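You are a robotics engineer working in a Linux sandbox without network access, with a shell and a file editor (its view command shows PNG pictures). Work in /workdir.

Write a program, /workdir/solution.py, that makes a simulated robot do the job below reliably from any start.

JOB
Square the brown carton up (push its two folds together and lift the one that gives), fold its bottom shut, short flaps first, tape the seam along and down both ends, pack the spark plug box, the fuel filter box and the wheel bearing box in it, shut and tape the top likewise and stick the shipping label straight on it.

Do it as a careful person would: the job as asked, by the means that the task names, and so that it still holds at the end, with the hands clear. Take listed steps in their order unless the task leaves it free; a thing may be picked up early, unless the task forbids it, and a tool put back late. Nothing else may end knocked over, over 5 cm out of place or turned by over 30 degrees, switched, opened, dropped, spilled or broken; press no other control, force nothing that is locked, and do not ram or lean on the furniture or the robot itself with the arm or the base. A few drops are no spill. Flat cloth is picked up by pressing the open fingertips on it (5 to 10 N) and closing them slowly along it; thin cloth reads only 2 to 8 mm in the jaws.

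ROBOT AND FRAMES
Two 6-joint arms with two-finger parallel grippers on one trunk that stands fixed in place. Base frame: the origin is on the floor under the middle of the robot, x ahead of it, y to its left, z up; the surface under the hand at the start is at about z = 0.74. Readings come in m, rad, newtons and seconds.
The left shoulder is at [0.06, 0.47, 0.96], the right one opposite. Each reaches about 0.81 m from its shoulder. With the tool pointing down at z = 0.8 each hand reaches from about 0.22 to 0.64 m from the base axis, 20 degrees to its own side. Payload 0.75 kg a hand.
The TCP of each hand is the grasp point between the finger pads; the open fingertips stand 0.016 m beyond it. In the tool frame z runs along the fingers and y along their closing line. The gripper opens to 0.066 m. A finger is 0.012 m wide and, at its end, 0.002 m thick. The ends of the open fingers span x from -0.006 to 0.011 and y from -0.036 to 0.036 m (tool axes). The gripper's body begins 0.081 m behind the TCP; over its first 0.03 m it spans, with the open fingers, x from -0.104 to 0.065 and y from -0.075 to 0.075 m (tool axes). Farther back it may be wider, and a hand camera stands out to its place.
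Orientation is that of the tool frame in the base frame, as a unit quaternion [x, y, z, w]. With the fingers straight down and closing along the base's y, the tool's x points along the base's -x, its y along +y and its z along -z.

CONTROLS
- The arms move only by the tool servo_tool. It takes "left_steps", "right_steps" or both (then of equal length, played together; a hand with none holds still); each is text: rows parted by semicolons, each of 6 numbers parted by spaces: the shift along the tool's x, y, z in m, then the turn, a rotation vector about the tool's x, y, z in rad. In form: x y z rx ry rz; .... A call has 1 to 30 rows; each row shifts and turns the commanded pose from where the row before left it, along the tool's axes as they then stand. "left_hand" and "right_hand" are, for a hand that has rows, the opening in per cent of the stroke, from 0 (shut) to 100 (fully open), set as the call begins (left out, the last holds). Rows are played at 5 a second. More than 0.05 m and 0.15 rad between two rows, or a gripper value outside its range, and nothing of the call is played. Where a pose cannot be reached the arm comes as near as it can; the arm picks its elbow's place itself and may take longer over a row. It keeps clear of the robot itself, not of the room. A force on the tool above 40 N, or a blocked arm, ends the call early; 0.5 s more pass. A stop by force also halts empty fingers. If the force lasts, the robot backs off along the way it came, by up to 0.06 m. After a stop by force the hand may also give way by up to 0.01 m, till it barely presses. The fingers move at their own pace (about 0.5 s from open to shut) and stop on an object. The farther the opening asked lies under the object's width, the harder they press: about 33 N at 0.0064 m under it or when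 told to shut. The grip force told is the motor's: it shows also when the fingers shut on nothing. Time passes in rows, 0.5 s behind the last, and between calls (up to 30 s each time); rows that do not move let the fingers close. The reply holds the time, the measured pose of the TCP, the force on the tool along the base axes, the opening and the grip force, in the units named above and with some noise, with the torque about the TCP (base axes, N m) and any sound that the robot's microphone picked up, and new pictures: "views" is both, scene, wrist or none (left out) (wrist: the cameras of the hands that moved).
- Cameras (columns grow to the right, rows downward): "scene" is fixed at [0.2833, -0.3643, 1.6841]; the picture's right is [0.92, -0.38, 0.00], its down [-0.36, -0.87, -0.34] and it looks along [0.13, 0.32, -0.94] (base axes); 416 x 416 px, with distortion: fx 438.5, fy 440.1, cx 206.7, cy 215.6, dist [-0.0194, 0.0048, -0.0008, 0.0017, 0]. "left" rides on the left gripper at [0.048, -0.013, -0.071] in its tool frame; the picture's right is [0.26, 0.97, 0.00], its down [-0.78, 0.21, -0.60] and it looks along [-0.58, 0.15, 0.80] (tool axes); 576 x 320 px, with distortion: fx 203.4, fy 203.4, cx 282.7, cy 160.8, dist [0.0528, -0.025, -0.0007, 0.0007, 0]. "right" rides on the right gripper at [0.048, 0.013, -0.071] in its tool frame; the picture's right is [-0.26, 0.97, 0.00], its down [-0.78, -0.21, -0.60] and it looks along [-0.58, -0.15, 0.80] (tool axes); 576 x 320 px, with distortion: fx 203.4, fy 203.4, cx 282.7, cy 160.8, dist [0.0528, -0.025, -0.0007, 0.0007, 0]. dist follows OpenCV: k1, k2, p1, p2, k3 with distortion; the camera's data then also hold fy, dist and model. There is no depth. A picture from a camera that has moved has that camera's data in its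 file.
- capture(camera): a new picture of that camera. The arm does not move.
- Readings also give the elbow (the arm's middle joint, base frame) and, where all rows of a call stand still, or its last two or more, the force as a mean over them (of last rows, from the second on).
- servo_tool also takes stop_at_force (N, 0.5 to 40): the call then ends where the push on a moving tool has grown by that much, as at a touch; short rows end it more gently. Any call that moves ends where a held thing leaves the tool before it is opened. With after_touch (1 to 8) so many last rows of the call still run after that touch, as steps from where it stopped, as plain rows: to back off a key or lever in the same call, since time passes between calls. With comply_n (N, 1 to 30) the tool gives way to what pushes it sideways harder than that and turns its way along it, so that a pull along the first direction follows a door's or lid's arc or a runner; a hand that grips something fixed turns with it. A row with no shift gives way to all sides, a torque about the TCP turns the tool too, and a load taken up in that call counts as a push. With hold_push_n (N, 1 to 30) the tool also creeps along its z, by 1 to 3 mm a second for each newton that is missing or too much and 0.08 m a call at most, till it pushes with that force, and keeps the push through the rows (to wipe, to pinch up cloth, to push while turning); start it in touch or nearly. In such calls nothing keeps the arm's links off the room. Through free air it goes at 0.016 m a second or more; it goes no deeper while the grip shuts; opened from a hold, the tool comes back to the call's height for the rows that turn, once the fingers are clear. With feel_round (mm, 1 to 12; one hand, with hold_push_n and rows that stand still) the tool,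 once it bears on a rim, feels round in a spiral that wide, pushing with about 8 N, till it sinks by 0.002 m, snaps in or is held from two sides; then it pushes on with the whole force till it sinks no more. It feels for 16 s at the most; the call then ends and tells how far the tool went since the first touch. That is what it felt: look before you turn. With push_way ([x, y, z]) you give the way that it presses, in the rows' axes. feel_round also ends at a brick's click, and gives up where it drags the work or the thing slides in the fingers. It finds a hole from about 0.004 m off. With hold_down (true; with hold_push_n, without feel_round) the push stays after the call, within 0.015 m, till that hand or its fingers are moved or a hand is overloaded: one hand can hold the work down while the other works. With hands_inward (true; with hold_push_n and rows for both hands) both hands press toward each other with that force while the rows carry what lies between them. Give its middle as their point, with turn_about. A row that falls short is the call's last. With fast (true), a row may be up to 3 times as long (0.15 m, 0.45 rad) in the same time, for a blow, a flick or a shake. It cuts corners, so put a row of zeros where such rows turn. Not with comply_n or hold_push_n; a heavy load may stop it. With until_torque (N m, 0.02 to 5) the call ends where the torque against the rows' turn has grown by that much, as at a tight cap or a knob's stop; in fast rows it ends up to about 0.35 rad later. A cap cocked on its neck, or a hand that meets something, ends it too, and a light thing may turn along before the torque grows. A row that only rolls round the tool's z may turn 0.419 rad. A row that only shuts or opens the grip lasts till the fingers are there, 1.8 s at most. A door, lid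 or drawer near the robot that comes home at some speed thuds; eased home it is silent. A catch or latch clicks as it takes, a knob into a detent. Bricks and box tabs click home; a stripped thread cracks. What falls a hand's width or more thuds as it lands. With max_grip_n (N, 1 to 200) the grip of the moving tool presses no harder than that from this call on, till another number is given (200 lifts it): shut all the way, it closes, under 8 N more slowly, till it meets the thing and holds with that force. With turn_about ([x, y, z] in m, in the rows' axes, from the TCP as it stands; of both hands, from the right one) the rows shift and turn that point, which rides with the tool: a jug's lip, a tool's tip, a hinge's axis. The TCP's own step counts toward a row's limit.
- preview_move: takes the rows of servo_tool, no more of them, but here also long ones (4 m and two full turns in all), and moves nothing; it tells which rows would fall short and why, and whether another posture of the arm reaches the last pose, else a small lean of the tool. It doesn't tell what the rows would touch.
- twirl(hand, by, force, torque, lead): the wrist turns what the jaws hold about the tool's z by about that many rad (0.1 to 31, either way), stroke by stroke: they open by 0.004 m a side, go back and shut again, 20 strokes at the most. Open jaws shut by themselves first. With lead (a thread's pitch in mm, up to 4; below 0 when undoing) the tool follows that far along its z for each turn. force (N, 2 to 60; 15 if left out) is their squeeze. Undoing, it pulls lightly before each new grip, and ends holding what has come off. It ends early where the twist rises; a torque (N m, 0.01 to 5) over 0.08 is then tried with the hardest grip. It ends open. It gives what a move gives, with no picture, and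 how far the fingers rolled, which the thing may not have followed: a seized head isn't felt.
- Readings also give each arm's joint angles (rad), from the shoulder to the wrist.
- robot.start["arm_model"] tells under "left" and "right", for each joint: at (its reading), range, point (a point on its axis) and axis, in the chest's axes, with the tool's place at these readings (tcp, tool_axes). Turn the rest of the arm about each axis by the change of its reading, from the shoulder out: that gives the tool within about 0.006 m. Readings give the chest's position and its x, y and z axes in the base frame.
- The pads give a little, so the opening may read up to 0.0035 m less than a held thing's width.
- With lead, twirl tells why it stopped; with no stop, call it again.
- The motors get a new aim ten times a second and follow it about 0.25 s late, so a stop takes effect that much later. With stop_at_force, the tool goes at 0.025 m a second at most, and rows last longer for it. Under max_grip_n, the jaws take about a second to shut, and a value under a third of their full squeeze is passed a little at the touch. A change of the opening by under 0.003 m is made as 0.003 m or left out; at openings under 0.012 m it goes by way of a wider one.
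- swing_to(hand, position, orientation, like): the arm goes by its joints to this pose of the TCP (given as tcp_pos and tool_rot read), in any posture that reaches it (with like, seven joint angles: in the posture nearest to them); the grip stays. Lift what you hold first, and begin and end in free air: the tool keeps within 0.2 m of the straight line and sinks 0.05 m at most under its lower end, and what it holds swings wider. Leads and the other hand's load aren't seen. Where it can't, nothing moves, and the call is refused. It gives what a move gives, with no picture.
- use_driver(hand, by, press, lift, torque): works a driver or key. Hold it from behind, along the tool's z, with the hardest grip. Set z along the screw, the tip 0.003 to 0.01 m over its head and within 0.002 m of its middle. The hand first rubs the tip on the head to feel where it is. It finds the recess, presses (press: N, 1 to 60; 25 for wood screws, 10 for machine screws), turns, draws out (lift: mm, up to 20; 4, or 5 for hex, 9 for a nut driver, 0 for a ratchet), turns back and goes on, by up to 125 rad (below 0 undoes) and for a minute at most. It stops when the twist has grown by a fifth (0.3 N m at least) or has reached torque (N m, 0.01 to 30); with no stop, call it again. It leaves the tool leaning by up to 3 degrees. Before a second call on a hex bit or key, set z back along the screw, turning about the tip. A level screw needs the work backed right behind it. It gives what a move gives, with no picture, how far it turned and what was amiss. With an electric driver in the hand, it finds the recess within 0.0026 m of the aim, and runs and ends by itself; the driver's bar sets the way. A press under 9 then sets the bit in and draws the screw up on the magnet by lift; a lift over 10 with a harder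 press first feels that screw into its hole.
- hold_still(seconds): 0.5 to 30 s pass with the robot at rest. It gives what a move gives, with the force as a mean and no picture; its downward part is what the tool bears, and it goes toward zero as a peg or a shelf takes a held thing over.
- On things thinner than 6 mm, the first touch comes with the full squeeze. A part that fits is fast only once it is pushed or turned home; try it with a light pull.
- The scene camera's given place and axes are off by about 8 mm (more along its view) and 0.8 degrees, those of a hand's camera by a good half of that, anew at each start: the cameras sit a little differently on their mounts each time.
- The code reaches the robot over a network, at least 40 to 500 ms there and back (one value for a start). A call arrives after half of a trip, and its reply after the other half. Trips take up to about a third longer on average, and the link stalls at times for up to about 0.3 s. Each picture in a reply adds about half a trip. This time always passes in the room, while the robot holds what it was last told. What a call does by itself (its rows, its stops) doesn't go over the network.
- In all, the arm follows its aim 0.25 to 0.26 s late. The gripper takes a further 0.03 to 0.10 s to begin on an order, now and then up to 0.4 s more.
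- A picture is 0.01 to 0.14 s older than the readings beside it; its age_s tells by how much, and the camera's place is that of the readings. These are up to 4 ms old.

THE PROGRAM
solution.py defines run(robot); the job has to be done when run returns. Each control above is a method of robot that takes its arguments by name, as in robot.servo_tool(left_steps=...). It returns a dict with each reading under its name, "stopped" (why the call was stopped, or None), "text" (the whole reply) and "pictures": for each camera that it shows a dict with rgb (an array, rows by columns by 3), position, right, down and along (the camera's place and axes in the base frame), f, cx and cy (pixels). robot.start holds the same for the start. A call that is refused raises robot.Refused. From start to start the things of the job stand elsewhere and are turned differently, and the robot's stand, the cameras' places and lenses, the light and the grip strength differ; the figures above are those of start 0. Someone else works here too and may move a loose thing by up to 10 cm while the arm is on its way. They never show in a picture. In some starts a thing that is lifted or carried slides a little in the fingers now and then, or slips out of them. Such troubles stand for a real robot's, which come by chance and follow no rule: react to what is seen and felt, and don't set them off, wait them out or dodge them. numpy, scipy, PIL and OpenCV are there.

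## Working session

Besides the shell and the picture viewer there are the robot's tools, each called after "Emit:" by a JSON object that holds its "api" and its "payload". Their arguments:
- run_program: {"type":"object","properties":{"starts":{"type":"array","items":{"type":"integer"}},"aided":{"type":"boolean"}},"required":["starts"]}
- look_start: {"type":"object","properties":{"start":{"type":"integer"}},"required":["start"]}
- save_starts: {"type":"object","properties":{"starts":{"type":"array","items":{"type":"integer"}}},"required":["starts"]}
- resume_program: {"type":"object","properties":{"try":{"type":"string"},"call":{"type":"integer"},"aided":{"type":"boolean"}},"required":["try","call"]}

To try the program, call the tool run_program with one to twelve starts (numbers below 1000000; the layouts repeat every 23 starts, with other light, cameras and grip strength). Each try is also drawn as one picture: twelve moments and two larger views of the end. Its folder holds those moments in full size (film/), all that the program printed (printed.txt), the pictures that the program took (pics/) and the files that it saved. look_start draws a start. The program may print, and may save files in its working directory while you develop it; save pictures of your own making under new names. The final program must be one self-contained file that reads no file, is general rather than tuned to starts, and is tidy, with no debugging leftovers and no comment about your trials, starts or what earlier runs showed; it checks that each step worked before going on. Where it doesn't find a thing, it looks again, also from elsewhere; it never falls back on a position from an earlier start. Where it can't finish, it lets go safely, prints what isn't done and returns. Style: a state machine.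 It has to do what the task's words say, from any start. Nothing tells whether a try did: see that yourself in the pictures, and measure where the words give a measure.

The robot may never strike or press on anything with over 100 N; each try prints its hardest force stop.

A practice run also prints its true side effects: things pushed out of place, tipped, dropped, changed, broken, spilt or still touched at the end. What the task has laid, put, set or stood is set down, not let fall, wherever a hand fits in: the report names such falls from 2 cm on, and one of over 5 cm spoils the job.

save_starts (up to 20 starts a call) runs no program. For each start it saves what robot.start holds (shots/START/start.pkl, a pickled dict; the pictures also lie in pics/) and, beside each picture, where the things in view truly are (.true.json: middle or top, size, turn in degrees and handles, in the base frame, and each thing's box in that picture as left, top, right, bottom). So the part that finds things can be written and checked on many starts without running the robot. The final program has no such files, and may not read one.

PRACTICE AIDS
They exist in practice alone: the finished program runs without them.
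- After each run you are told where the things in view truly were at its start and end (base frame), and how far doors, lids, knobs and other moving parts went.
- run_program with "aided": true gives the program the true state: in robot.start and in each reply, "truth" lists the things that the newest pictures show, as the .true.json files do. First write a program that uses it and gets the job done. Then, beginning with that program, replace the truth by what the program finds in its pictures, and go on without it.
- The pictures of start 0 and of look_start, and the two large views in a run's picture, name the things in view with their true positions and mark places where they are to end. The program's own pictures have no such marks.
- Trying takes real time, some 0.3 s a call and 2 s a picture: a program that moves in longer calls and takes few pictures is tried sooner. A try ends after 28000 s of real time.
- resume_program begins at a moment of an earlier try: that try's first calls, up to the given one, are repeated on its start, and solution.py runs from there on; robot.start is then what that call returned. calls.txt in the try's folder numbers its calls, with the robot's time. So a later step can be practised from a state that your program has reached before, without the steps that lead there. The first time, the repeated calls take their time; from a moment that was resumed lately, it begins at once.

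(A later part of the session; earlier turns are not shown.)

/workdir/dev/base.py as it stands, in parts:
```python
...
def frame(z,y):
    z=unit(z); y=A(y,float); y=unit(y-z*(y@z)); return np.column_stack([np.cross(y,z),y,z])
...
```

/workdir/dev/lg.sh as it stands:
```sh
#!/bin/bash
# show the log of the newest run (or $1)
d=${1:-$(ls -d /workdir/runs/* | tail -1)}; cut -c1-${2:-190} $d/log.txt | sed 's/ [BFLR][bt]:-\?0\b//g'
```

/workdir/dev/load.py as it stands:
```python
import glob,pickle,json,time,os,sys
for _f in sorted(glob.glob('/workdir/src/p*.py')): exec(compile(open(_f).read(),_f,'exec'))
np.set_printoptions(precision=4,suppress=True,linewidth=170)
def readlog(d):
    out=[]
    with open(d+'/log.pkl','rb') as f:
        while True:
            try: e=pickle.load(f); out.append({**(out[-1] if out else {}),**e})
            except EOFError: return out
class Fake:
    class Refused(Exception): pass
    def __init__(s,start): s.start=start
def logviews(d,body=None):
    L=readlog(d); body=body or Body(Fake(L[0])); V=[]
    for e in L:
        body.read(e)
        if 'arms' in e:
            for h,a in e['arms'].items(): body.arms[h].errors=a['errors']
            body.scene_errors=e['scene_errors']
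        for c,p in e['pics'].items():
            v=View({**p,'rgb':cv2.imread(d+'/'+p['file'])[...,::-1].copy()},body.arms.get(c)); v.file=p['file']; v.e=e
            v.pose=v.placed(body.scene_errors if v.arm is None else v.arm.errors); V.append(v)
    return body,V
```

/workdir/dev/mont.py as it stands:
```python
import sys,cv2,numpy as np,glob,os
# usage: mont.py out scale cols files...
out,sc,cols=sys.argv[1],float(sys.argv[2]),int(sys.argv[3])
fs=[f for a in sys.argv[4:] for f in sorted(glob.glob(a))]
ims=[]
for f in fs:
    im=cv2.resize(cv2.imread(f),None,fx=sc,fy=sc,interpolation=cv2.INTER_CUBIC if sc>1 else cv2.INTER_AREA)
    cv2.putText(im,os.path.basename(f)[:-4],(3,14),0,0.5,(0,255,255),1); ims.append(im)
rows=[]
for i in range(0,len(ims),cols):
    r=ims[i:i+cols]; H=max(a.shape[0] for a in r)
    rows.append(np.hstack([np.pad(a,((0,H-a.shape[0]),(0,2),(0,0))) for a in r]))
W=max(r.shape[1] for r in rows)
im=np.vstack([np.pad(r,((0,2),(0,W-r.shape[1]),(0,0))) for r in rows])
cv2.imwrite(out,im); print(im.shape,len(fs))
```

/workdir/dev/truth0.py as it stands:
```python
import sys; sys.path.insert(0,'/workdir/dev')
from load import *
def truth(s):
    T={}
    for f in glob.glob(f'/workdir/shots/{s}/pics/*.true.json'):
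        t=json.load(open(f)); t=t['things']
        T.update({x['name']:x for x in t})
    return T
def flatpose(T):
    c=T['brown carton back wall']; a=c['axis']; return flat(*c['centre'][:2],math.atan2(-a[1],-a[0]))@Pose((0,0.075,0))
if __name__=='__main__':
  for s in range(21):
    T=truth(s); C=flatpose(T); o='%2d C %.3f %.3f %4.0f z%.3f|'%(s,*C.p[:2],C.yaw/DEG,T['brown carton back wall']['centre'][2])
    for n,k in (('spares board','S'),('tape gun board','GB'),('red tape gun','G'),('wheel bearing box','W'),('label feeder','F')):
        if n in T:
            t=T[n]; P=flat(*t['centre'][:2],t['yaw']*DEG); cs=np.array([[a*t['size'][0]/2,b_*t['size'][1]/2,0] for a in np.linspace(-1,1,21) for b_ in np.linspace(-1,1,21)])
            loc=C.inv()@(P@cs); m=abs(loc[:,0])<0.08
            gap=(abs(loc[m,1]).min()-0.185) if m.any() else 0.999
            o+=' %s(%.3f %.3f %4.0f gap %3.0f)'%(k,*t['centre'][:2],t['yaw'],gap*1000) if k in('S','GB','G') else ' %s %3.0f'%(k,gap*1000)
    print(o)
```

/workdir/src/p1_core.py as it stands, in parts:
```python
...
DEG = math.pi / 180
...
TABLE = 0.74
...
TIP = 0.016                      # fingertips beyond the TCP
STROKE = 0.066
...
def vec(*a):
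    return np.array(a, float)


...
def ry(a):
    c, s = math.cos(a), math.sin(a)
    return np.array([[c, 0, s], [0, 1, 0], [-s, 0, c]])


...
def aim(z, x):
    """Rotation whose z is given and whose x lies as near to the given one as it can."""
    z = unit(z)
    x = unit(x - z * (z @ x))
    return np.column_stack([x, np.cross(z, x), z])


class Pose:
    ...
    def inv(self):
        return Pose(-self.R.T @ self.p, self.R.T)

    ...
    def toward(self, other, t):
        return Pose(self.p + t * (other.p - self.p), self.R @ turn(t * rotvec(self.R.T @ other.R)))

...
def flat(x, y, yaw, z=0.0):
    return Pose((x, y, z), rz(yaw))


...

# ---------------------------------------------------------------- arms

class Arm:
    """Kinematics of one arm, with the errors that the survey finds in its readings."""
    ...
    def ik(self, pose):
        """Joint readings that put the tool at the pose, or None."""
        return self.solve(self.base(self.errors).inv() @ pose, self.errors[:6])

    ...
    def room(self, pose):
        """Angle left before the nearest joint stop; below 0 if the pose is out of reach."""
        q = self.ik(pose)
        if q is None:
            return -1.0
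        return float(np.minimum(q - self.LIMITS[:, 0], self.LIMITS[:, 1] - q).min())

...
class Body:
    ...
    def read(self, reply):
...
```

Emit:
{"api": "resume_program", "payload": {"try": "016_start20", "call": 97, "aided": true}}

```text
start 20: the program ran to its end; ended at 148 s after 2 calls; force stops 1, the hardest at 44 N; side effects: pk label feed is still touched; picture: runs/019_start20/film.png
truly, at the start (base frame, m): brown carton middle [0.465, 0.105, 0.742], turned -90.0 degrees; spark plug box middle [0.355, -0.325, 0.759], turned -90.0 degrees; brown carton inside top [0.42, 0.105, 0.818], turned -90.0 degrees; fuel filter box middle [0.43, -0.35, 0.763], turned -90.0 degrees; wheel bearing box middle [0.435, -0.24, 0.758], turned -90.0 degrees; shipping label middle [0.56, -0.315, 0.821], turned -90.0 degrees; spares board middle [0.48, -0.295, 0.743], turned -90.0 degrees; label feeder middle [0.586, -0.315, 0.783], turned -90.0 degrees; brown carton left bottom flap middle [0.38, 0.14, 0.748], turned to 0.0 degrees (shut 90.0, open 0.0); brown carton front bottom flap middle [0.376, 0.105, 0.742], turned to 0.0 degrees (shut 90.0, open 0.0); brown carton left wall middle [0.465, 0.14, 0.748], turned to 2.0 degrees (shut 90.0, open 0.0); brown carton back bottom flap middle [0.376, -0.045, 0.751], turned to 0.0 degrees (shut 90.0, open 0.0); brown carton back wall middle [0.465, -0.045, 0.751], turned to 178.0 degrees (shut 90.0, open 0.0); brown carton right bottom flap middle [0.38, -0.08, 0.744], turned to -0.0 degrees (shut 90.0, open 0.0); brown carton left top flap middle [0.55, 0.14, 0.748], turned to 0.0 degrees (shut 90.0, open 0.0); brown carton front top flap middle [0.554, 0.105, 0.742], turned to 0.0 degrees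 (shut 90.0, open 0.0)
truly, at the end (base frame, m): brown carton middle [0.465, -0.003, 0.742], turned -91.0 degrees; spark plug box middle [0.355, -0.325, 0.759], turned -90.0 degrees; fuel filter box middle [0.43, -0.35, 0.763], turned -90.0 degrees; wheel bearing box middle [0.435, -0.24, 0.758], turned -90.0 degrees; shipping label middle [0.56, -0.315, 0.821], turned -90.0 degrees; brown carton left wall middle [0.467, 0.096, 0.818], turned to 79.8 degrees (shut 90.0, open 0.0); brown carton right wall middle [0.463, -0.128, 0.817], turned to 79.8 degrees (shut 90.0, open 0.0); brown carton left top flap middle [0.552, 0.094, 0.818], turned to 0.0 degrees (shut 90.0, open 0.0); brown carton right top flap middle [0.548, -0.129, 0.817], turned to -0.0 degrees (shut 90.0, open 0.0); brown carton left bottom flap middle [0.382, 0.097, 0.818], turned to 0.0 degrees (shut 90.0, open 0.0); brown carton right bottom flap middle [0.378, -0.126, 0.817], turned to -0.0 degrees (shut 90.0, open 0.0); brown carton back wall middle [0.465, -0.029, 0.893], turned to 100.2 degrees (shut 90.0, open 0.0); brown carton back top flap middle [0.553, -0.031, 0.893], turned to 0.0 degrees (shut 90.0, open 0.0); spares board middle [0.48, -0.295, 0.743], turned -90.0 degrees; brown carton back bottom flap middle [0.376, -0.028, 0.893], turned to 0.0 degrees (shut 90.0, open 0.0); brown carton front top flap middle [0.554, -0.004, 0.742], turned to 0.0 degrees (shut 90.0, open 0.0)
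truly, parts that move: brown carton left bottom flap turns from 90 (shut) to 0 (open) degrees: 0 at the start, 0 to 0 on the way, 0 at the end; brown carton front bottom flap turns from 90 (shut) to 0 (open) degrees: 0 at the start, 0 to 0 on the way, 0 at the end; brown carton left wall turns from 90 (shut) to 0 (open) degrees: 2 at the start, 2 to 79.8 on the way, 79.8 at the end; brown carton back bottom flap turns from 90 (shut) to 0 (open) degrees: 0 at the start, 0 to 0 on the way, 0 at the end; brown carton back wall turns from 90 (shut) to 0 (open) degrees: 178 at the start, 100.2 to 178 on the way, 100.2 at the end; brown carton right bottom flap turns from 90 (shut) to 0 (open) degrees: -0 at the start, -0 to -0 on the way, -0 at the end; brown carton left top flap turns from 90 (shut) to 0 (open) degrees: 0 at the start, 0 to 0 on the way, 0 at the end; brown carton front top flap turns from 90 (shut) to 0 (open) degrees: 0 at the start, 0 to 0 on the way, 0 at the end
```

```bash
cd /workdir && dev/lg.sh; python3 dev/mont.py v/a.png 1 4 'runs/019_start20/p01*scene.png'
```

```text
  #99 stops so far: 1, the hardest at 44 N
  #99 stopped in row 6 (right hand): the force on the tool passed its limit at 44 N (the readings are from after the stop); the commanded pose is now the measured one
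Traceback (most recent call last):
  File "/workdir/dev/harness.py", line 48, in run
    try: f(robot)
         ~^^^^^^^
  File "solution.py", line 14, in run
    b.move(P); b.settle(L,R); rep(b,'beside')
    ~~~~~~^^^
  File "/workdir/src/p1_core.py", line 367, in move
    self.play(joints, **options)
    ~~~~~~~~~^^^^^^^^^^^^^^^^^^^
  File "/workdir/src/p1_core.py", line 349, in play
    self.check(self.call("servo_tool", views="none", **texts, **options), joints)
    ~~~~~~~~~~^^^^^^^^^^^^^^^^^^^^^^^^^^^^^^^^^^^^^^^^^^^^^^^^^^^^^^^^^^^^^^^^^^^
  File "/workdir/src/p1_core.py", line 326, in check
    raise Trouble(f"the move was stopped: {reply['stopped']}")
load.Trouble: the move was stopped: stopped in row 6 (right hand): the force on the tool passed its limit at 44 N (the readings are from after the stop); the commanded pose is now the measur
Traceback (most recent call last):
  File "/workdir/dev/mont.py", line 13, in <module>
    W=max(r.shape[1] for r in rows)
ValueError: max() iterable argument is empty
```

View /workdir/v/a.png

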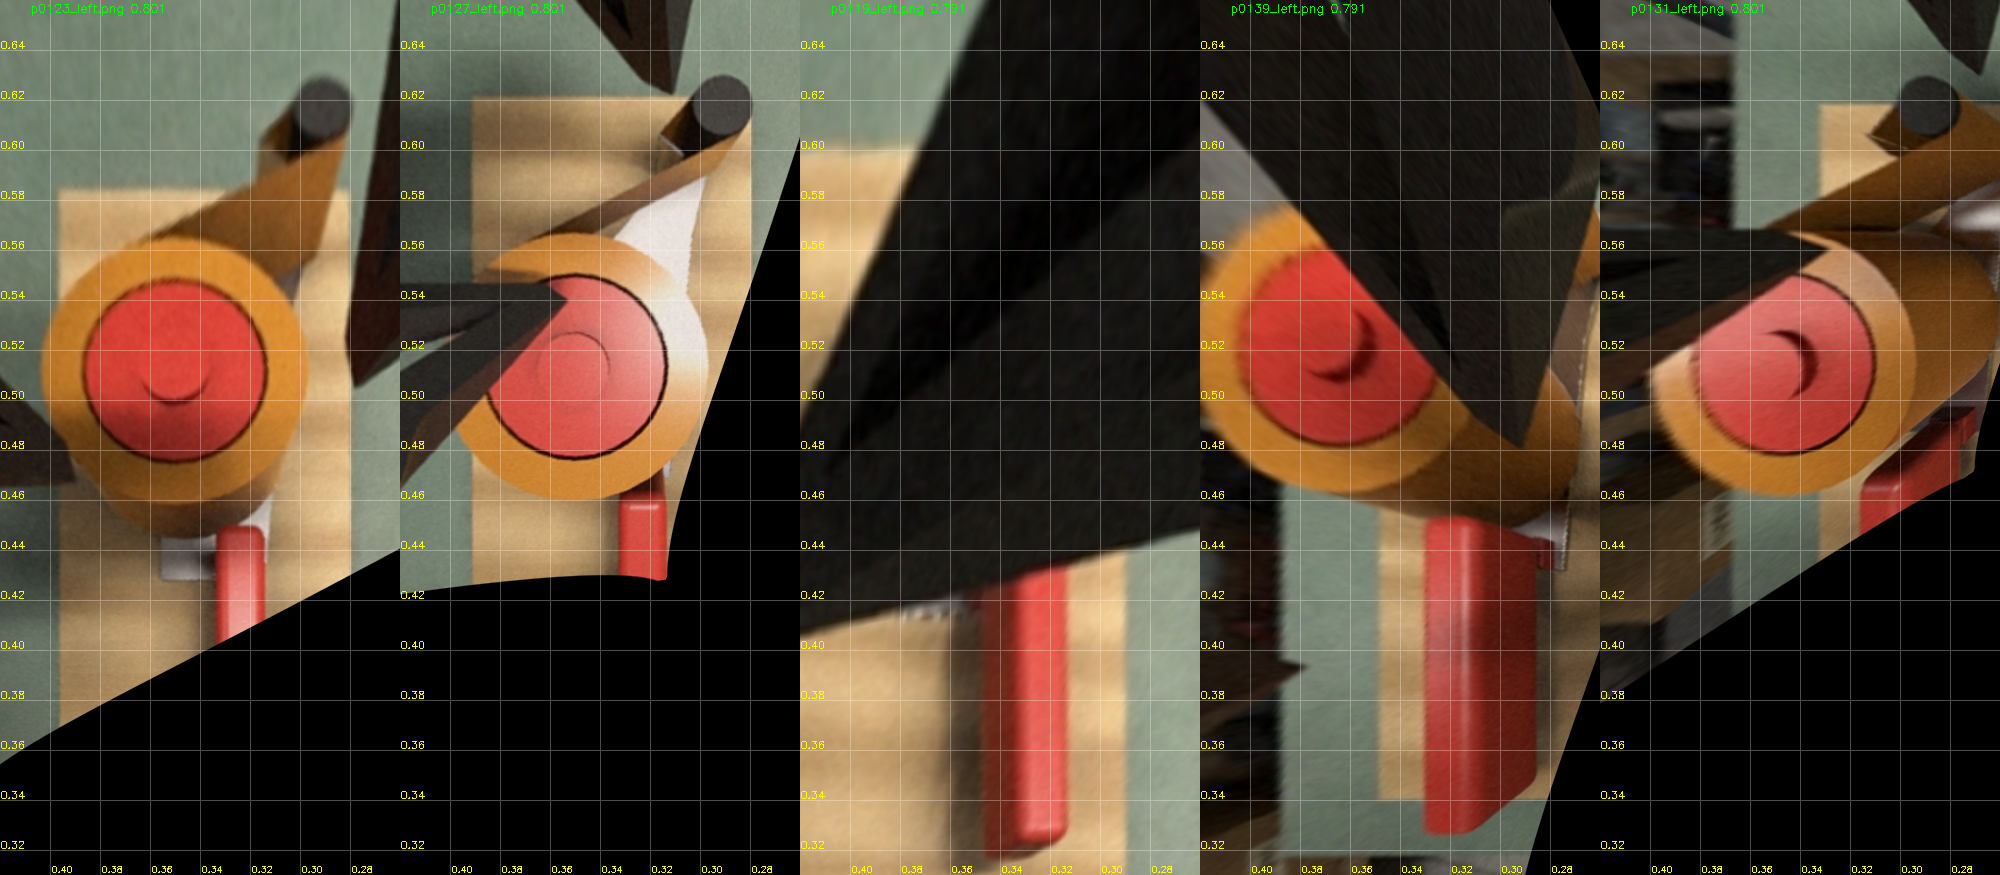

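```bash
cd /workdir && python3 - <<'E'
s=open('src/p1_core.py').read()
s=s.replace('''# ---------------------------------------------------------------- arms
''','''class Block:
    """An upright box standing on the table, given by its footprint and height."""

    def __init__(self, place, length, width, height):
        self.frame = Pose((*place.p[:2], TABLE + height / 2), place.R)
        self.half = vec(length, width, height) / 2

    def distance(self, points):
        out = abs(self.frame.inv() @ points) - self.half
        return np.linalg.norm(np.maximum(out, 0), axis=-1) + np.minimum(out.max(-1), 0)


def lattice(low, high, step=0.02):
    axes = [np.linspace(a, b, math.ceil((b - a) / step) + 1) for a, b in zip(low, high)]
    return np.stack(np.meshgrid(*axes, indexing="ij"), -1).reshape(-1, 3)


def finger_points(width):
    """Points on the edges of both fingers, in the tool frame."""
    return np.array([(x, side * (width / 2 + y), TIP - 0.071 * t)
                     for t in np.linspace(0, 1, 8) for side in (1, -1)
                     for x in (-0.002 - 0.022 * t, 0.010 + 0.02 * t) for y in (0, 0.002 + 0.025 * t)])


HAND_BODY = np.vstack([lattice((-0.03, -0.075, -0.105), (0.03, 0.075, -0.075)),
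                       lattice((0.04, -0.027, -0.09), (0.064, 0.027, -0.066)),
                       lattice((-0.11, -0.022, -0.14), (-0.06, 0.022, -0.09)),
                       lattice((-0.033, -0.033, -0.23), (0.033, 0.033, -0.105), 0.033)])


# ---------------------------------------------------------------- arms
''')
open('src/p1_core.py','w').write(s)
E
cat > dev/world.py <<'E'
from load import *
from truth0 import truth,flatpose
def obstacles(S,G):
    """S: spares board frame (x along .35), G: gun centre frame"""
    return dict(feeder=Block(S@flat(0.094,-0.02,0),0.142,0.12,0.082),red=Block(S@flat(-0.125,-0.03,0),0.026,0.088,0.032),green=Block(S@flat(-0.05,-0.055,0),0.036,0.07,0.04),
      blue=Block(S@flat(-0.045,0.055,0),0.048,0.048,0.03),handle=Block(G@flat(-0.089,-0.017,0),0.13,0.022,0.053),roll=Block(G@flat(0.035,0.01,0),0.106,0.106,0.064),roller=Block(G@flat(0.12,-0.035,0),0.07,0.056,0.063),
      table=Block(flat(0.6,0,0),0.7,1.6,0.0),leaflet=Block(flat(0.8,-0.03,0),0.2,0.44,0.265))
def worlds():
    out={}
    for s in range(21):
        T=truth(s)
        if 'spares board' not in T: continue
        t=T['spares board']; S=flat(*t['centre'][:2],(t['yaw']+90)*DEG)
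        g=T.get('red tape gun'); G=flat(*g['centre'][:2],g['yaw']*DEG) if g else flat(0.45,0.325,0)
        out[s]=obstacles(S,G)
    return out
W=worlds()
def check(arm,poses,width=STROKE,skip=(),tag=''):
    pts=np.vstack([HAND_BODY,finger_points(width)]); P=np.vstack([p@pts for p in poses]); o={}
    for s,w in W.items():
        for k,b in w.items():
            if k in skip: continue
            d=b.distance(P).min()
            if d<o.get(k,(0.02,))[0]: o[k]=(round(d,3),s)
    Q=[arm.ik(p) for p in poses]; room=min(arm.room(p) for p in poses)
    if any(q is None for q in Q): print(tag,arm.name,'UNREACHABLE',[i for i,q in enumerate(Q) if q is None]); return
    Q=np.array(Q)/DEG
    print(tag,arm.name,'room %.0f jump %.0f'%(room/DEG,abs(np.diff(Q,axis=0)).max() if len(Q)>1 else 0),Q.min(0).round(),Q.max(0).round(),{k:(float(v[0]),v[1]) for k,v in o.items()})
LA,RA=Arm('left'),Arm('right')
E
cat > /tmp/k.py <<'E'
import sys; sys.path.insert(0,'/workdir/dev')
from world import *
def palm(K,side,lean,t,out=0.0,cam=-1,half=0.1135):
    n=side*Y; w=ry(lean)@Z
    Rt=aim(-(n*math.cos(t)+w*math.sin(t)),cam*w)
    corner=vec(-0.002 if cam*t<0 else 0.010,0,TIP)
    return K@Pose(n*(half+out)+w*cam*(corner[0]-0.004)-Rt@corner,Rt)
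for x0 in (0.43,):
 for l0,t0,t1,o in ((125,-40,-30,0.02),(125,-45,-30,0.03),(115,-40,-30,0.03),(60,20,-20,0.03)):
  K=flat(x0,0.01,0,TABLE+0.078); K1=flat(0.43,0.01,0,TABLE+0.126); off=Pose((0,0,o))
  def at(s):
        k=K.toward(K1,s); a=s*90*DEG
        k.p[2]=TABLE+0.078*math.cos(a)+0.126*math.sin(a)+0.015
        return k@Pose(R=ry(a))@off
  for a in (LA,RA):
    check(a,[palm(K@off,a.side,l0*DEG,t0*DEG,0.025)]+[palm(at(s),a.side,l0*DEG,(t0+s*(t1-t0))*DEG) for s in np.linspace(0,1,10)],tag=str((l0,t0,o)))
E
python3 /tmp/k.py
```

```text
(125, -40, 0.02) left room 23 jump 29 [ 19.  18.  88.  69.  34. -51.] [ 34.  40. 132. 152.  75.  94.] {'handle': (0.017, 5), 'roll': (0.006, 20)}
(125, -40, 0.02) right room 20 jump 30 [ 21.  20.  85.  70.  32. -51.] [ 37.  41. 129. 155.  74.  96.] {'feeder': (-0.0, 12)}
(125, -45, 0.03) left room 15 jump 36 [ 19.  16.  85.  67.  28. -54.] [ 37.  42. 133. 160.  76.  95.] {}
(125, -45, 0.03) right room 11 jump 37 [ 21.  17.  83.  67.  26. -55.] [ 40.  43. 130. 164.  74.  97.] {'feeder': (0.01, 18)}
(115, -40, 0.03) left room 16 jump 28 [ 19.  17.  89.  70.  34. -63.] [ 35.  38. 133. 159.  70.  86.] {'roll': (0.017, 20), 'handle': (0.014, 10)}
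(115, -40, 0.03) right room 13 jump 29 [ 21.  18.  87.  71.  32. -63.] [ 38.  39. 131. 162.  69.  87.] {'feeder': (-0.001, 12)}
(60, 20, 0.03) left room 22 jump 12 [ 15.  32.  91.  82.  58. -79.] [ 21.  48. 111. 109.  84.   6.] {'roll': (-0.008, 10), 'roller': (0.007, 4), 'handle': (0.016, 5)}
(60, 20, 0.03) right room 22 jump 12 [ 18.  33.  89.  84.  56. -78.] [ 24.  48. 109. 111.  83.   6.] {'feeder': (-0.029, 11), 'blue': (0.017, 2)}
```

```bash
cd /workdir; ls . dev src; cat src/p1_core.py
```

```text
.:
dev
kin0.py
pics
runs
shots
solution.py
src
start0
tab.py
v

dev:
__pycache__
base.py
bot.py
cam.py
design.py
e1.py
e2.py
e3.py
e4.py
e5.py
e6.py
fit1.py
fric.py
harness.py
lg.sh
load.py
mont.py
ortho.py
pnp.py
show.py
t1.py
t2.py
t3.py
truth0.py
use.sh
world.py

src:
p1_core.py
p2_survey.py
import math

import cv2
import numpy as np
from scipy import ndimage
from scipy.optimize import least_squares
from scipy.spatial.transform import Rotation

DEG = math.pi / 180
X, Y, Z = np.eye(3)
DOWN = np.diag([-1.0, 1.0, -1.0])
TABLE = 0.74
BOARD_TOP = TABLE + 0.006
TIP = 0.016                      # fingertips beyond the TCP
STROKE = 0.066


class Trouble(Exception):
    """A step did not work out."""


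# ---------------------------------------------------------------- geometry

def vec(*a):
    return np.array(a, float)


def unit(v):
    v = np.asarray(v, float)
    return v / np.linalg.norm(v)


def wrap(a, period=2 * math.pi):
    return (a + period / 2) % period - period / 2


def turn(v):
    """Rotation matrix of a rotation vector."""
    return cv2.Rodrigues(np.asarray(v, float).copy())[0]


def rotvec(R):
    return Rotation.from_matrix(R).as_rotvec()


def rx(a):
    c, s = math.cos(a), math.sin(a)
    return np.array([[1, 0, 0], [0, c, -s], [0, s, c]])


def ry(a):
    c, s = math.cos(a), math.sin(a)
    return np.array([[c, 0, s], [0, 1, 0], [-s, 0, c]])


def rz(a):
    c, s = math.cos(a), math.sin(a)
    return np.array([[c, -s, 0], [s, c, 0], [0, 0, 1]])


def aim(z, x):
    """Rotation whose z is given and whose x lies as near to the given one as it can."""
    z = unit(z)
    x = unit(x - z * (z @ x))
    return np.column_stack([x, np.cross(z, x), z])


class Pose:
    def __init__(self, p=(0, 0, 0), R=None):
        self.p = np.array(p, float)
        self.R = np.eye(3) if R is None else np.array(R, float)

    def __matmul__(self, other):
        if isinstance(other, Pose):
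            return Pose(self.p + self.R @ other.p, self.R @ other.R)
        return np.asarray(other, float) @ self.R.T + self.p

    def inv(self):
        return Pose(-self.R.T @ self.p, self.R.T)

    def shifted(self, d):
        return Pose(self.p + d, self.R)

    def back(self, d):
        return self.shifted(-d * self.R[:, 2])

    def toward(self, other, t):
        return Pose(self.p + t * (other.p - self.p), self.R @ turn(t * rotvec(self.R.T @ other.R)))

    def gap(self, other):
        return np.linalg.norm(other.p - self.p), np.linalg.norm(rotvec(self.R.T @ other.R))

    @property
    def yaw(self):
        return math.atan2(self.R[1, 0], self.R[0, 0])


def nudge(v):
    return Pose(v[:3], turn(v[3:6]))


def flat(x, y, yaw, z=0.0):
    return Pose((x, y, z), rz(yaw))


def tip_at(p, R):
    """Pose of the TCP that puts the middle of the fingertips at p."""
    return Pose(p, R).back(TIP)


class Block:
    """An upright box standing on the table, given by its footprint and height."""

    def __init__(self, place, length, width, height):
        self.frame = Pose((*place.p[:2], TABLE + height / 2), place.R)
        self.half = vec(length, width, height) / 2

    def distance(self, points):
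        out = abs(self.frame.inv() @ points) - self.half
        return np.linalg.norm(np.maximum(out, 0), axis=-1) + np.minimum(out.max(-1), 0)


def lattice(low, high, step=0.02):
    axes = [np.linspace(a, b, math.ceil((b - a) / step) + 1) for a, b in zip(low, high)]
    return np.stack(np.meshgrid(*axes, indexing="ij"), -1).reshape(-1, 3)


def finger_points(width):
    """Points on the edges of both fingers, in the tool frame."""
    return np.array([(x, side * (width / 2 + y), TIP - 0.071 * t)
                     for t in np.linspace(0, 1, 8) for side in (1, -1)
                     for x in (-0.002 - 0.022 * t, 0.010 + 0.02 * t) for y in (0, 0.002 + 0.025 * t)])


HAND_BODY = np.vstack([lattice((-0.03, -0.075, -0.105), (0.03, 0.075, -0.075)),
                       lattice((0.04, -0.027, -0.09), (0.064, 0.027, -0.066)),
                       lattice((-0.11, -0.022, -0.14), (-0.06, 0.022, -0.09)),
                       lattice((-0.033, -0.033, -0.23), (0.033, 0.033, -0.105), 0.033)])


# ---------------------------------------------------------------- arms

class Arm:
    """Kinematics of one arm, with the errors that the survey finds in its readings."""

    LIMITS = np.array([[-3.054, 3.054], [-1.815, 1.2217], [0.2, 3.106],
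                       [-3.054, 3.054], [0.12, 2.199], [-3.054, 3.054]])
    UPPER, FORE, HAND = vec(0.0596, 0, 0.3), 0.3, 0.1998
    SOFTNESS = vec(0.38, 0.205, 0.17, 0.68, 0.3, 3.5) * DEG        # per N m
    push = np.zeros(3)                                             # force that the fingertips are to exert

    def __init__(self, name):
        self.name = name
        self.side = 1 if name == "left" else -1
        self.shoulder = vec(0.06, 0.47 * self.side, 0.96)
        self.errors = np.zeros(18)        # joint zeros, place of the base, seat of the camera
        self.q = self.goal = self.sent = None
        self.width = STROKE
        self.drift = np.zeros(6)          # what the model of sag and friction misses
        self.slack = np.zeros(6)          # side of its friction that each joint rests on
        self.anchored = False

    def chain(self, q):
        """Nominal tool pose, and a point and the direction of each joint's axis."""
        s = -self.side
        R0 = rz(s * q[0])
        R1 = R0 @ ry(q[1])
        R2 = R1 @ ry(q[2])
        R3 = R2 @ rz(s * q[3])
        R4 = R3 @ ry(q[4])
        elbow = self.shoulder + R1 @ self.UPPER
        wrist = elbow + R2[:, 2] * self.FORE
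        tool = Pose(wrist + R4[:, 2] * self.HAND, R4 @ rz(s * q[5]))
        points = np.array([self.shoulder, self.shoulder, elbow, wrist, wrist, wrist])
        axes = np.array([s * Z, R0[:, 1], R0[:, 1], s * R2[:, 2], R3[:, 1], s * R4[:, 2]])
        return tool, points, axes

    def base(self, errors):
        R = turn(errors[9:12])
        return Pose(self.shoulder + errors[6:9] - R @ self.shoulder, R)

    def fk(self, q, errors=None):
        errors = self.errors if errors is None else errors
        return self.base(errors) @ self.chain(q + errors[:6])[0]

    def ik(self, pose):
        """Joint readings that put the tool at the pose, or None."""
        return self.solve(self.base(self.errors).inv() @ pose, self.errors[:6])

    def solve(self, pose, zeros=0.0):
        s = -self.side
        w = pose.p - pose.R[:, 2] * self.HAND - self.shoulder
        upper, crook = np.linalg.norm(self.UPPER), math.atan2(self.UPPER[0], self.UPPER[2])
        c = (w @ w - upper ** 2 - self.FORE ** 2) / (2 * upper * self.FORE)
        if abs(c) > 1:
            return None
        bend, swing = math.acos(c), math.atan2(w[1], w[0])
        lean = (math.atan2(math.hypot(w[0], w[1]), w[2]) - crook
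                - math.atan2(self.FORE * math.sin(bend), upper + self.FORE * c))
        M = (rz(swing) @ ry(lean + bend + crook)).T @ pose.R
        return vec(s * swing, lean, bend + crook, s * math.atan2(M[1, 2], M[0, 2]),
                   math.acos(min(1.0, max(-1.0, M[2, 2]))), s * math.atan2(M[2, 1], -M[2, 0])) - zeros

    def room(self, pose):
        """Angle left before the nearest joint stop; below 0 if the pose is out of reach."""
        q = self.ik(pose)
        if q is None:
            return -1.0
        return float(np.minimum(q - self.LIMITS[:, 0], self.LIMITS[:, 1] - q).min())

    def give(self, q):
        """Sag and friction band of each joint, in rad."""
        tool, points, axes = self.chain(q)
        elbow, wrist = points[2], points[3]
        load = np.zeros(6)
        for mass, centre, borne in ((0.8, 0.3 * self.shoulder + 0.7 * elbow, 2),
                                    (0.73, 0.38 * elbow + 0.62 * wrist, 3),
                                    (0.72, wrist + tool.R @ vec(-0.01, 0, 0.069), 6)):
            moments = np.cross(centre - points[:borne], -9.81 * mass * Z)
            load[:borne] += (moments * axes[:borne]).sum(1)
        sag = vec(0, 0.205, 0.103, 0.8, 0.7, 0) * DEG * load
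        sag -= self.SOFTNESS * (np.cross(tool @ (TIP * Z) - points, self.push) * axes).sum(1)
        return sag, vec(0.18, 0.68 + 0.07 * abs(load[1]), 0.5, 0.17, 0.3, 0.27) * DEG

    def command(self, q):
        """Nominal pose to ask for, so that the joints come to rest at q."""
        self.slack = np.clip(self.slack + (q - self.goal) / (0.25 * DEG), -1, 1)
        self.goal = q
        sag, band = self.give(q)
        return self.chain(q - sag + band * self.slack + self.drift)[0]

    @property
    def pose(self):
        return self.fk(self.q)

    @property
    def target(self):
        return self.fk(self.goal)


# ---------------------------------------------------------------- cameras

class View:
    """One picture with the pose of its camera."""

    def __init__(self, picture, arm=None):
        self.rgb = np.asarray(picture["rgb"])
        self.focal = vec(picture["f"], picture.get("fy", picture["f"]))
        self.centre = vec(picture["cx"], picture["cy"])
        self.dist = np.asarray(picture.get("dist", np.zeros(5)), float)
        u, _, v = np.linalg.svd(np.column_stack([picture[k] for k in ("right", "down", "along")]))
        self.told = self.pose = Pose(picture["position"], u @ v)
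        self.arm = arm
        if arm is not None:
            self.q, self.width = arm.q.copy(), arm.width
            self.seat = arm.chain(self.q)[0].inv() @ self.told

    def placed(self, errors):
        if self.arm is None:
            return self.told @ nudge(errors)
        return self.arm.fk(self.q, errors) @ self.seat @ nudge(errors[12:])

    def project(self, points):
        """Pixels of the points; those behind or far beside the camera land outside the picture."""
        local = (np.asarray(points, float).reshape(-1, 3) - self.pose.p) @ self.pose.R
        x, y = (local[:, :2] / np.maximum(local[:, 2:], 1e-4)).T
        r2 = np.minimum(x * x + y * y, 3.0)
        k1, k2, p1, p2, k3 = self.dist
        gain = 1 + r2 * (k1 + r2 * (k2 + r2 * k3))
        uv = np.column_stack([x * gain + 2 * p1 * x * y + p2 * (r2 + 2 * x * x),
                              y * gain + 2 * p2 * x * y + p1 * (r2 + 2 * y * y)])
        uv[local[:, 2] < 0.005] = -1e4
        return np.clip(uv * self.focal + self.centre, -1e4, 1e4)

    def sights(self, uv):
        """Unit rays through the pixels, in the camera's frame."""
        K = np.array([[self.focal[0], 0, self.centre[0]], [0, self.focal[1], self.centre[1]], [0, 0, 1]])
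        n = cv2.undistortPoints(np.asarray(uv, float).reshape(-1, 1, 2), K, self.dist).reshape(-1, 2)
        rays = np.column_stack([n, np.ones(len(n))])
        return rays / np.linalg.norm(rays, axis=1, keepdims=True)

    def on_level(self, uv, z):
        rays = self.sights(uv) @ self.pose.R.T
        return self.pose.p + rays * ((z - self.pose.p[2]) / rays[:, 2:])

    def sample(self, image, points, shape):
        uv = self.project(points).reshape(*shape, 2).astype(np.float32)
        return cv2.remap(image, uv[..., 0], uv[..., 1], cv2.INTER_LINEAR)


# ---------------------------------------------------------------- motion

class Body:
    """Moves the arms along paths of true tool poses and takes pictures."""

    ROW = 0.2

    def __init__(self, robot):
        self.robot = robot
        self.left, self.right = Arm("left"), Arm("right")
        self.arms = {"left": self.left, "right": self.right}
        self.scene_errors = np.zeros(6)
        self.read(robot.start)
        for arm in self.arms.values():
            self.reset(arm)

    def read(self, reply):
        for name, arm in self.arms.items():
            if name + "_tcp_pos" not in reply:
                continue
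            arm.width = float(reply[name + "_grip_width"])
            arm.force = np.array(reply[name + "_ft_force"], float)
            q = np.delete(np.array(reply[name + "_joint angles"], float), 2)
            arm.q = q
        return reply

    def call(self, control, **arguments):
        try:
            return self.read(getattr(self.robot, control)(**arguments))
        except self.robot.Refused as refusal:
            raise Trouble(f"{control} was refused: {refusal}")

    @staticmethod
    def reset(arm):
        arm.goal, arm.sent = arm.q.copy(), arm.chain(arm.q)[0]
        arm.drift, arm.slack, arm.push, arm.anchored = np.zeros(6), np.zeros(6), np.zeros(3), False

    def look(self, camera):
        picture = self.call("capture", camera=camera)
        picture = picture["pictures"][camera] if "pictures" in picture else picture
        view = View(picture, self.arms.get(camera))
        view.pose = view.placed(self.scene_errors if view.arm is None else view.arm.errors)
        return view

    def swing(self, arm, pose):
        """Goes by the joints, in free air. This also fixes where the commanded pose is."""
        q = arm.ik(pose)
        if q is None:
            raise Trouble(f"the {arm.name} arm cannot reach a pose")
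        arm.goal = arm.q.copy()
        asked = arm.command(q)
        try:
            reply = self.call("swing_to", hand=arm.name, position=asked.p.tolist(),
                              orientation=Rotation.from_matrix(asked.R).as_quat().tolist(),
                              like=np.insert(q, 2, 0.0).tolist())
        except Trouble:
            self.reset(arm)
            raise
        arm.sent, arm.anchored = asked, True
        self.check(reply, [arm])

    def check(self, reply, arms):
        if reply.get("stopped"):
            for arm in arms:
                self.reset(arm)
            raise Trouble(f"the move was stopped: {reply['stopped']}")

    def play(self, joints, push=None, **options):
        """Plays rows of joint readings; joints maps each moving arm to its rows, push to its force at their end."""
        count = len(next(iter(joints.values())))
        ramps = {arm: np.linspace(arm.push, force, count + 1)[1:] for arm, force in (push or {}).items()}
        joints = {**{arm: [arm.goal] * count for arm in ramps}, **joints}
        rows = {arm: [] for arm in joints}
        for n, stations in enumerate(zip(*joints.values())):
            steps = {}
            for arm, q in zip(joints, stations):
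                if arm in ramps:
                    arm.push = ramps[arm][n]
                asked = arm.command(q)
                steps[arm], arm.sent = arm.sent.inv() @ asked, asked
            gaps = np.array([Pose().gap(step) for step in steps.values()])
            parts = max(1, math.ceil((gaps / (0.049, 0.148)).max()))
            for arm, step in steps.items():
                spin = rotvec(step.R) / parts
                rows[arm] += [np.r_[turn(-i * spin) @ step.p / parts, spin] for i in range(parts)]
        for first in range(0, len(next(iter(rows.values()))), 30):
            texts = {arm.name + "_steps": "; ".join(" ".join(f"{v:.6f}" for v in row) for row in part[first:first + 30])
                     for arm, part in rows.items()}
            self.check(self.call("servo_tool", views="none", **texts, **options), joints)

    def move(self, paths, speed=0.12, spin=0.5, **options):
        """Follows straight lines through the poses; paths maps each moving arm to as many of them."""
        paths = {arm: [path] if isinstance(path, Pose) else list(path) for arm, path in paths.items()}
        joints = {arm: [] for arm in paths}
        last = {arm: arm.target for arm in paths}
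        for goals in zip(*paths.values()):
            gaps = [last[arm].gap(goal) for arm, goal in zip(paths, goals)]
            count = max(1, *(math.ceil(max(d / speed, a / spin) / self.ROW - 1e-6) for d, a in gaps))
            for arm, goal in zip(paths, goals):
                for i in range(1, count + 1):
                    pose = last[arm].toward(goal, i / count)
                    q = arm.ik(pose)
                    if arm.room(pose) < 0 or abs(q - (joints[arm] or [arm.goal])[-1]).max() > 1.0:
                        raise Trouble(f"the {arm.name} arm cannot follow a path near {pose.p.round(3)}")
                    joints[arm].append(q)
                last[arm] = goal
        self.play(joints, **options)

    def sweep(self, goals, speed=0.2, spin=0.65):
        """Goes straight through joint space; goals maps each moving arm to its joint readings."""
        shares = np.linspace(0, 1, 21)
        count = 1
        for arm, q in goals.items():
            poses = [arm.fk(arm.goal + t * (q - arm.goal)) for t in shares]
            far, turned = np.max([a.gap(b) for a, b in zip(poses, poses[1:])], axis=0) * 20
            count = max(count, math.ceil(max(far / speed, turned / spin, abs(q - arm.goal).max() / 1.2) / self.ROW))
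        self.play({arm: list(np.linspace(arm.goal, q, count + 1)[1:]) for arm, q in goals.items()})

    def settle(self, *arms, within=0.0015, tries=3):
        """Takes up what sag and friction have left, in free air."""
        for _ in range(tries):
            off = [arm for arm in arms if arm.pose.gap(arm.target)[0] > within]
            if not off:
                return
            for arm in off:
                miss = arm.goal - arm.q
                far = abs(miss) > 0.12 * DEG
                onward = far & (np.sign(miss) * arm.slack > 0.5)
                arm.drift += np.where(onward, miss, 0.0)
                arm.slack = np.where(far, np.sign(miss), arm.slack)
            self.play({arm: [arm.goal] for arm in off})

    def press(self, push, rows=4):
        """Changes the force that the fingertips exert where they are."""
        self.play({arm: [arm.goal] * rows for arm in push}, push)

    def grip(self, arm, width, force=200):
        """Sets the opening and waits for the fingers."""
        self.play({arm: [arm.goal] * 3}, max_grip_n=force,
                  **{arm.name + "_hand": float(np.clip(100 * width / STROKE, 0, 100))})
```

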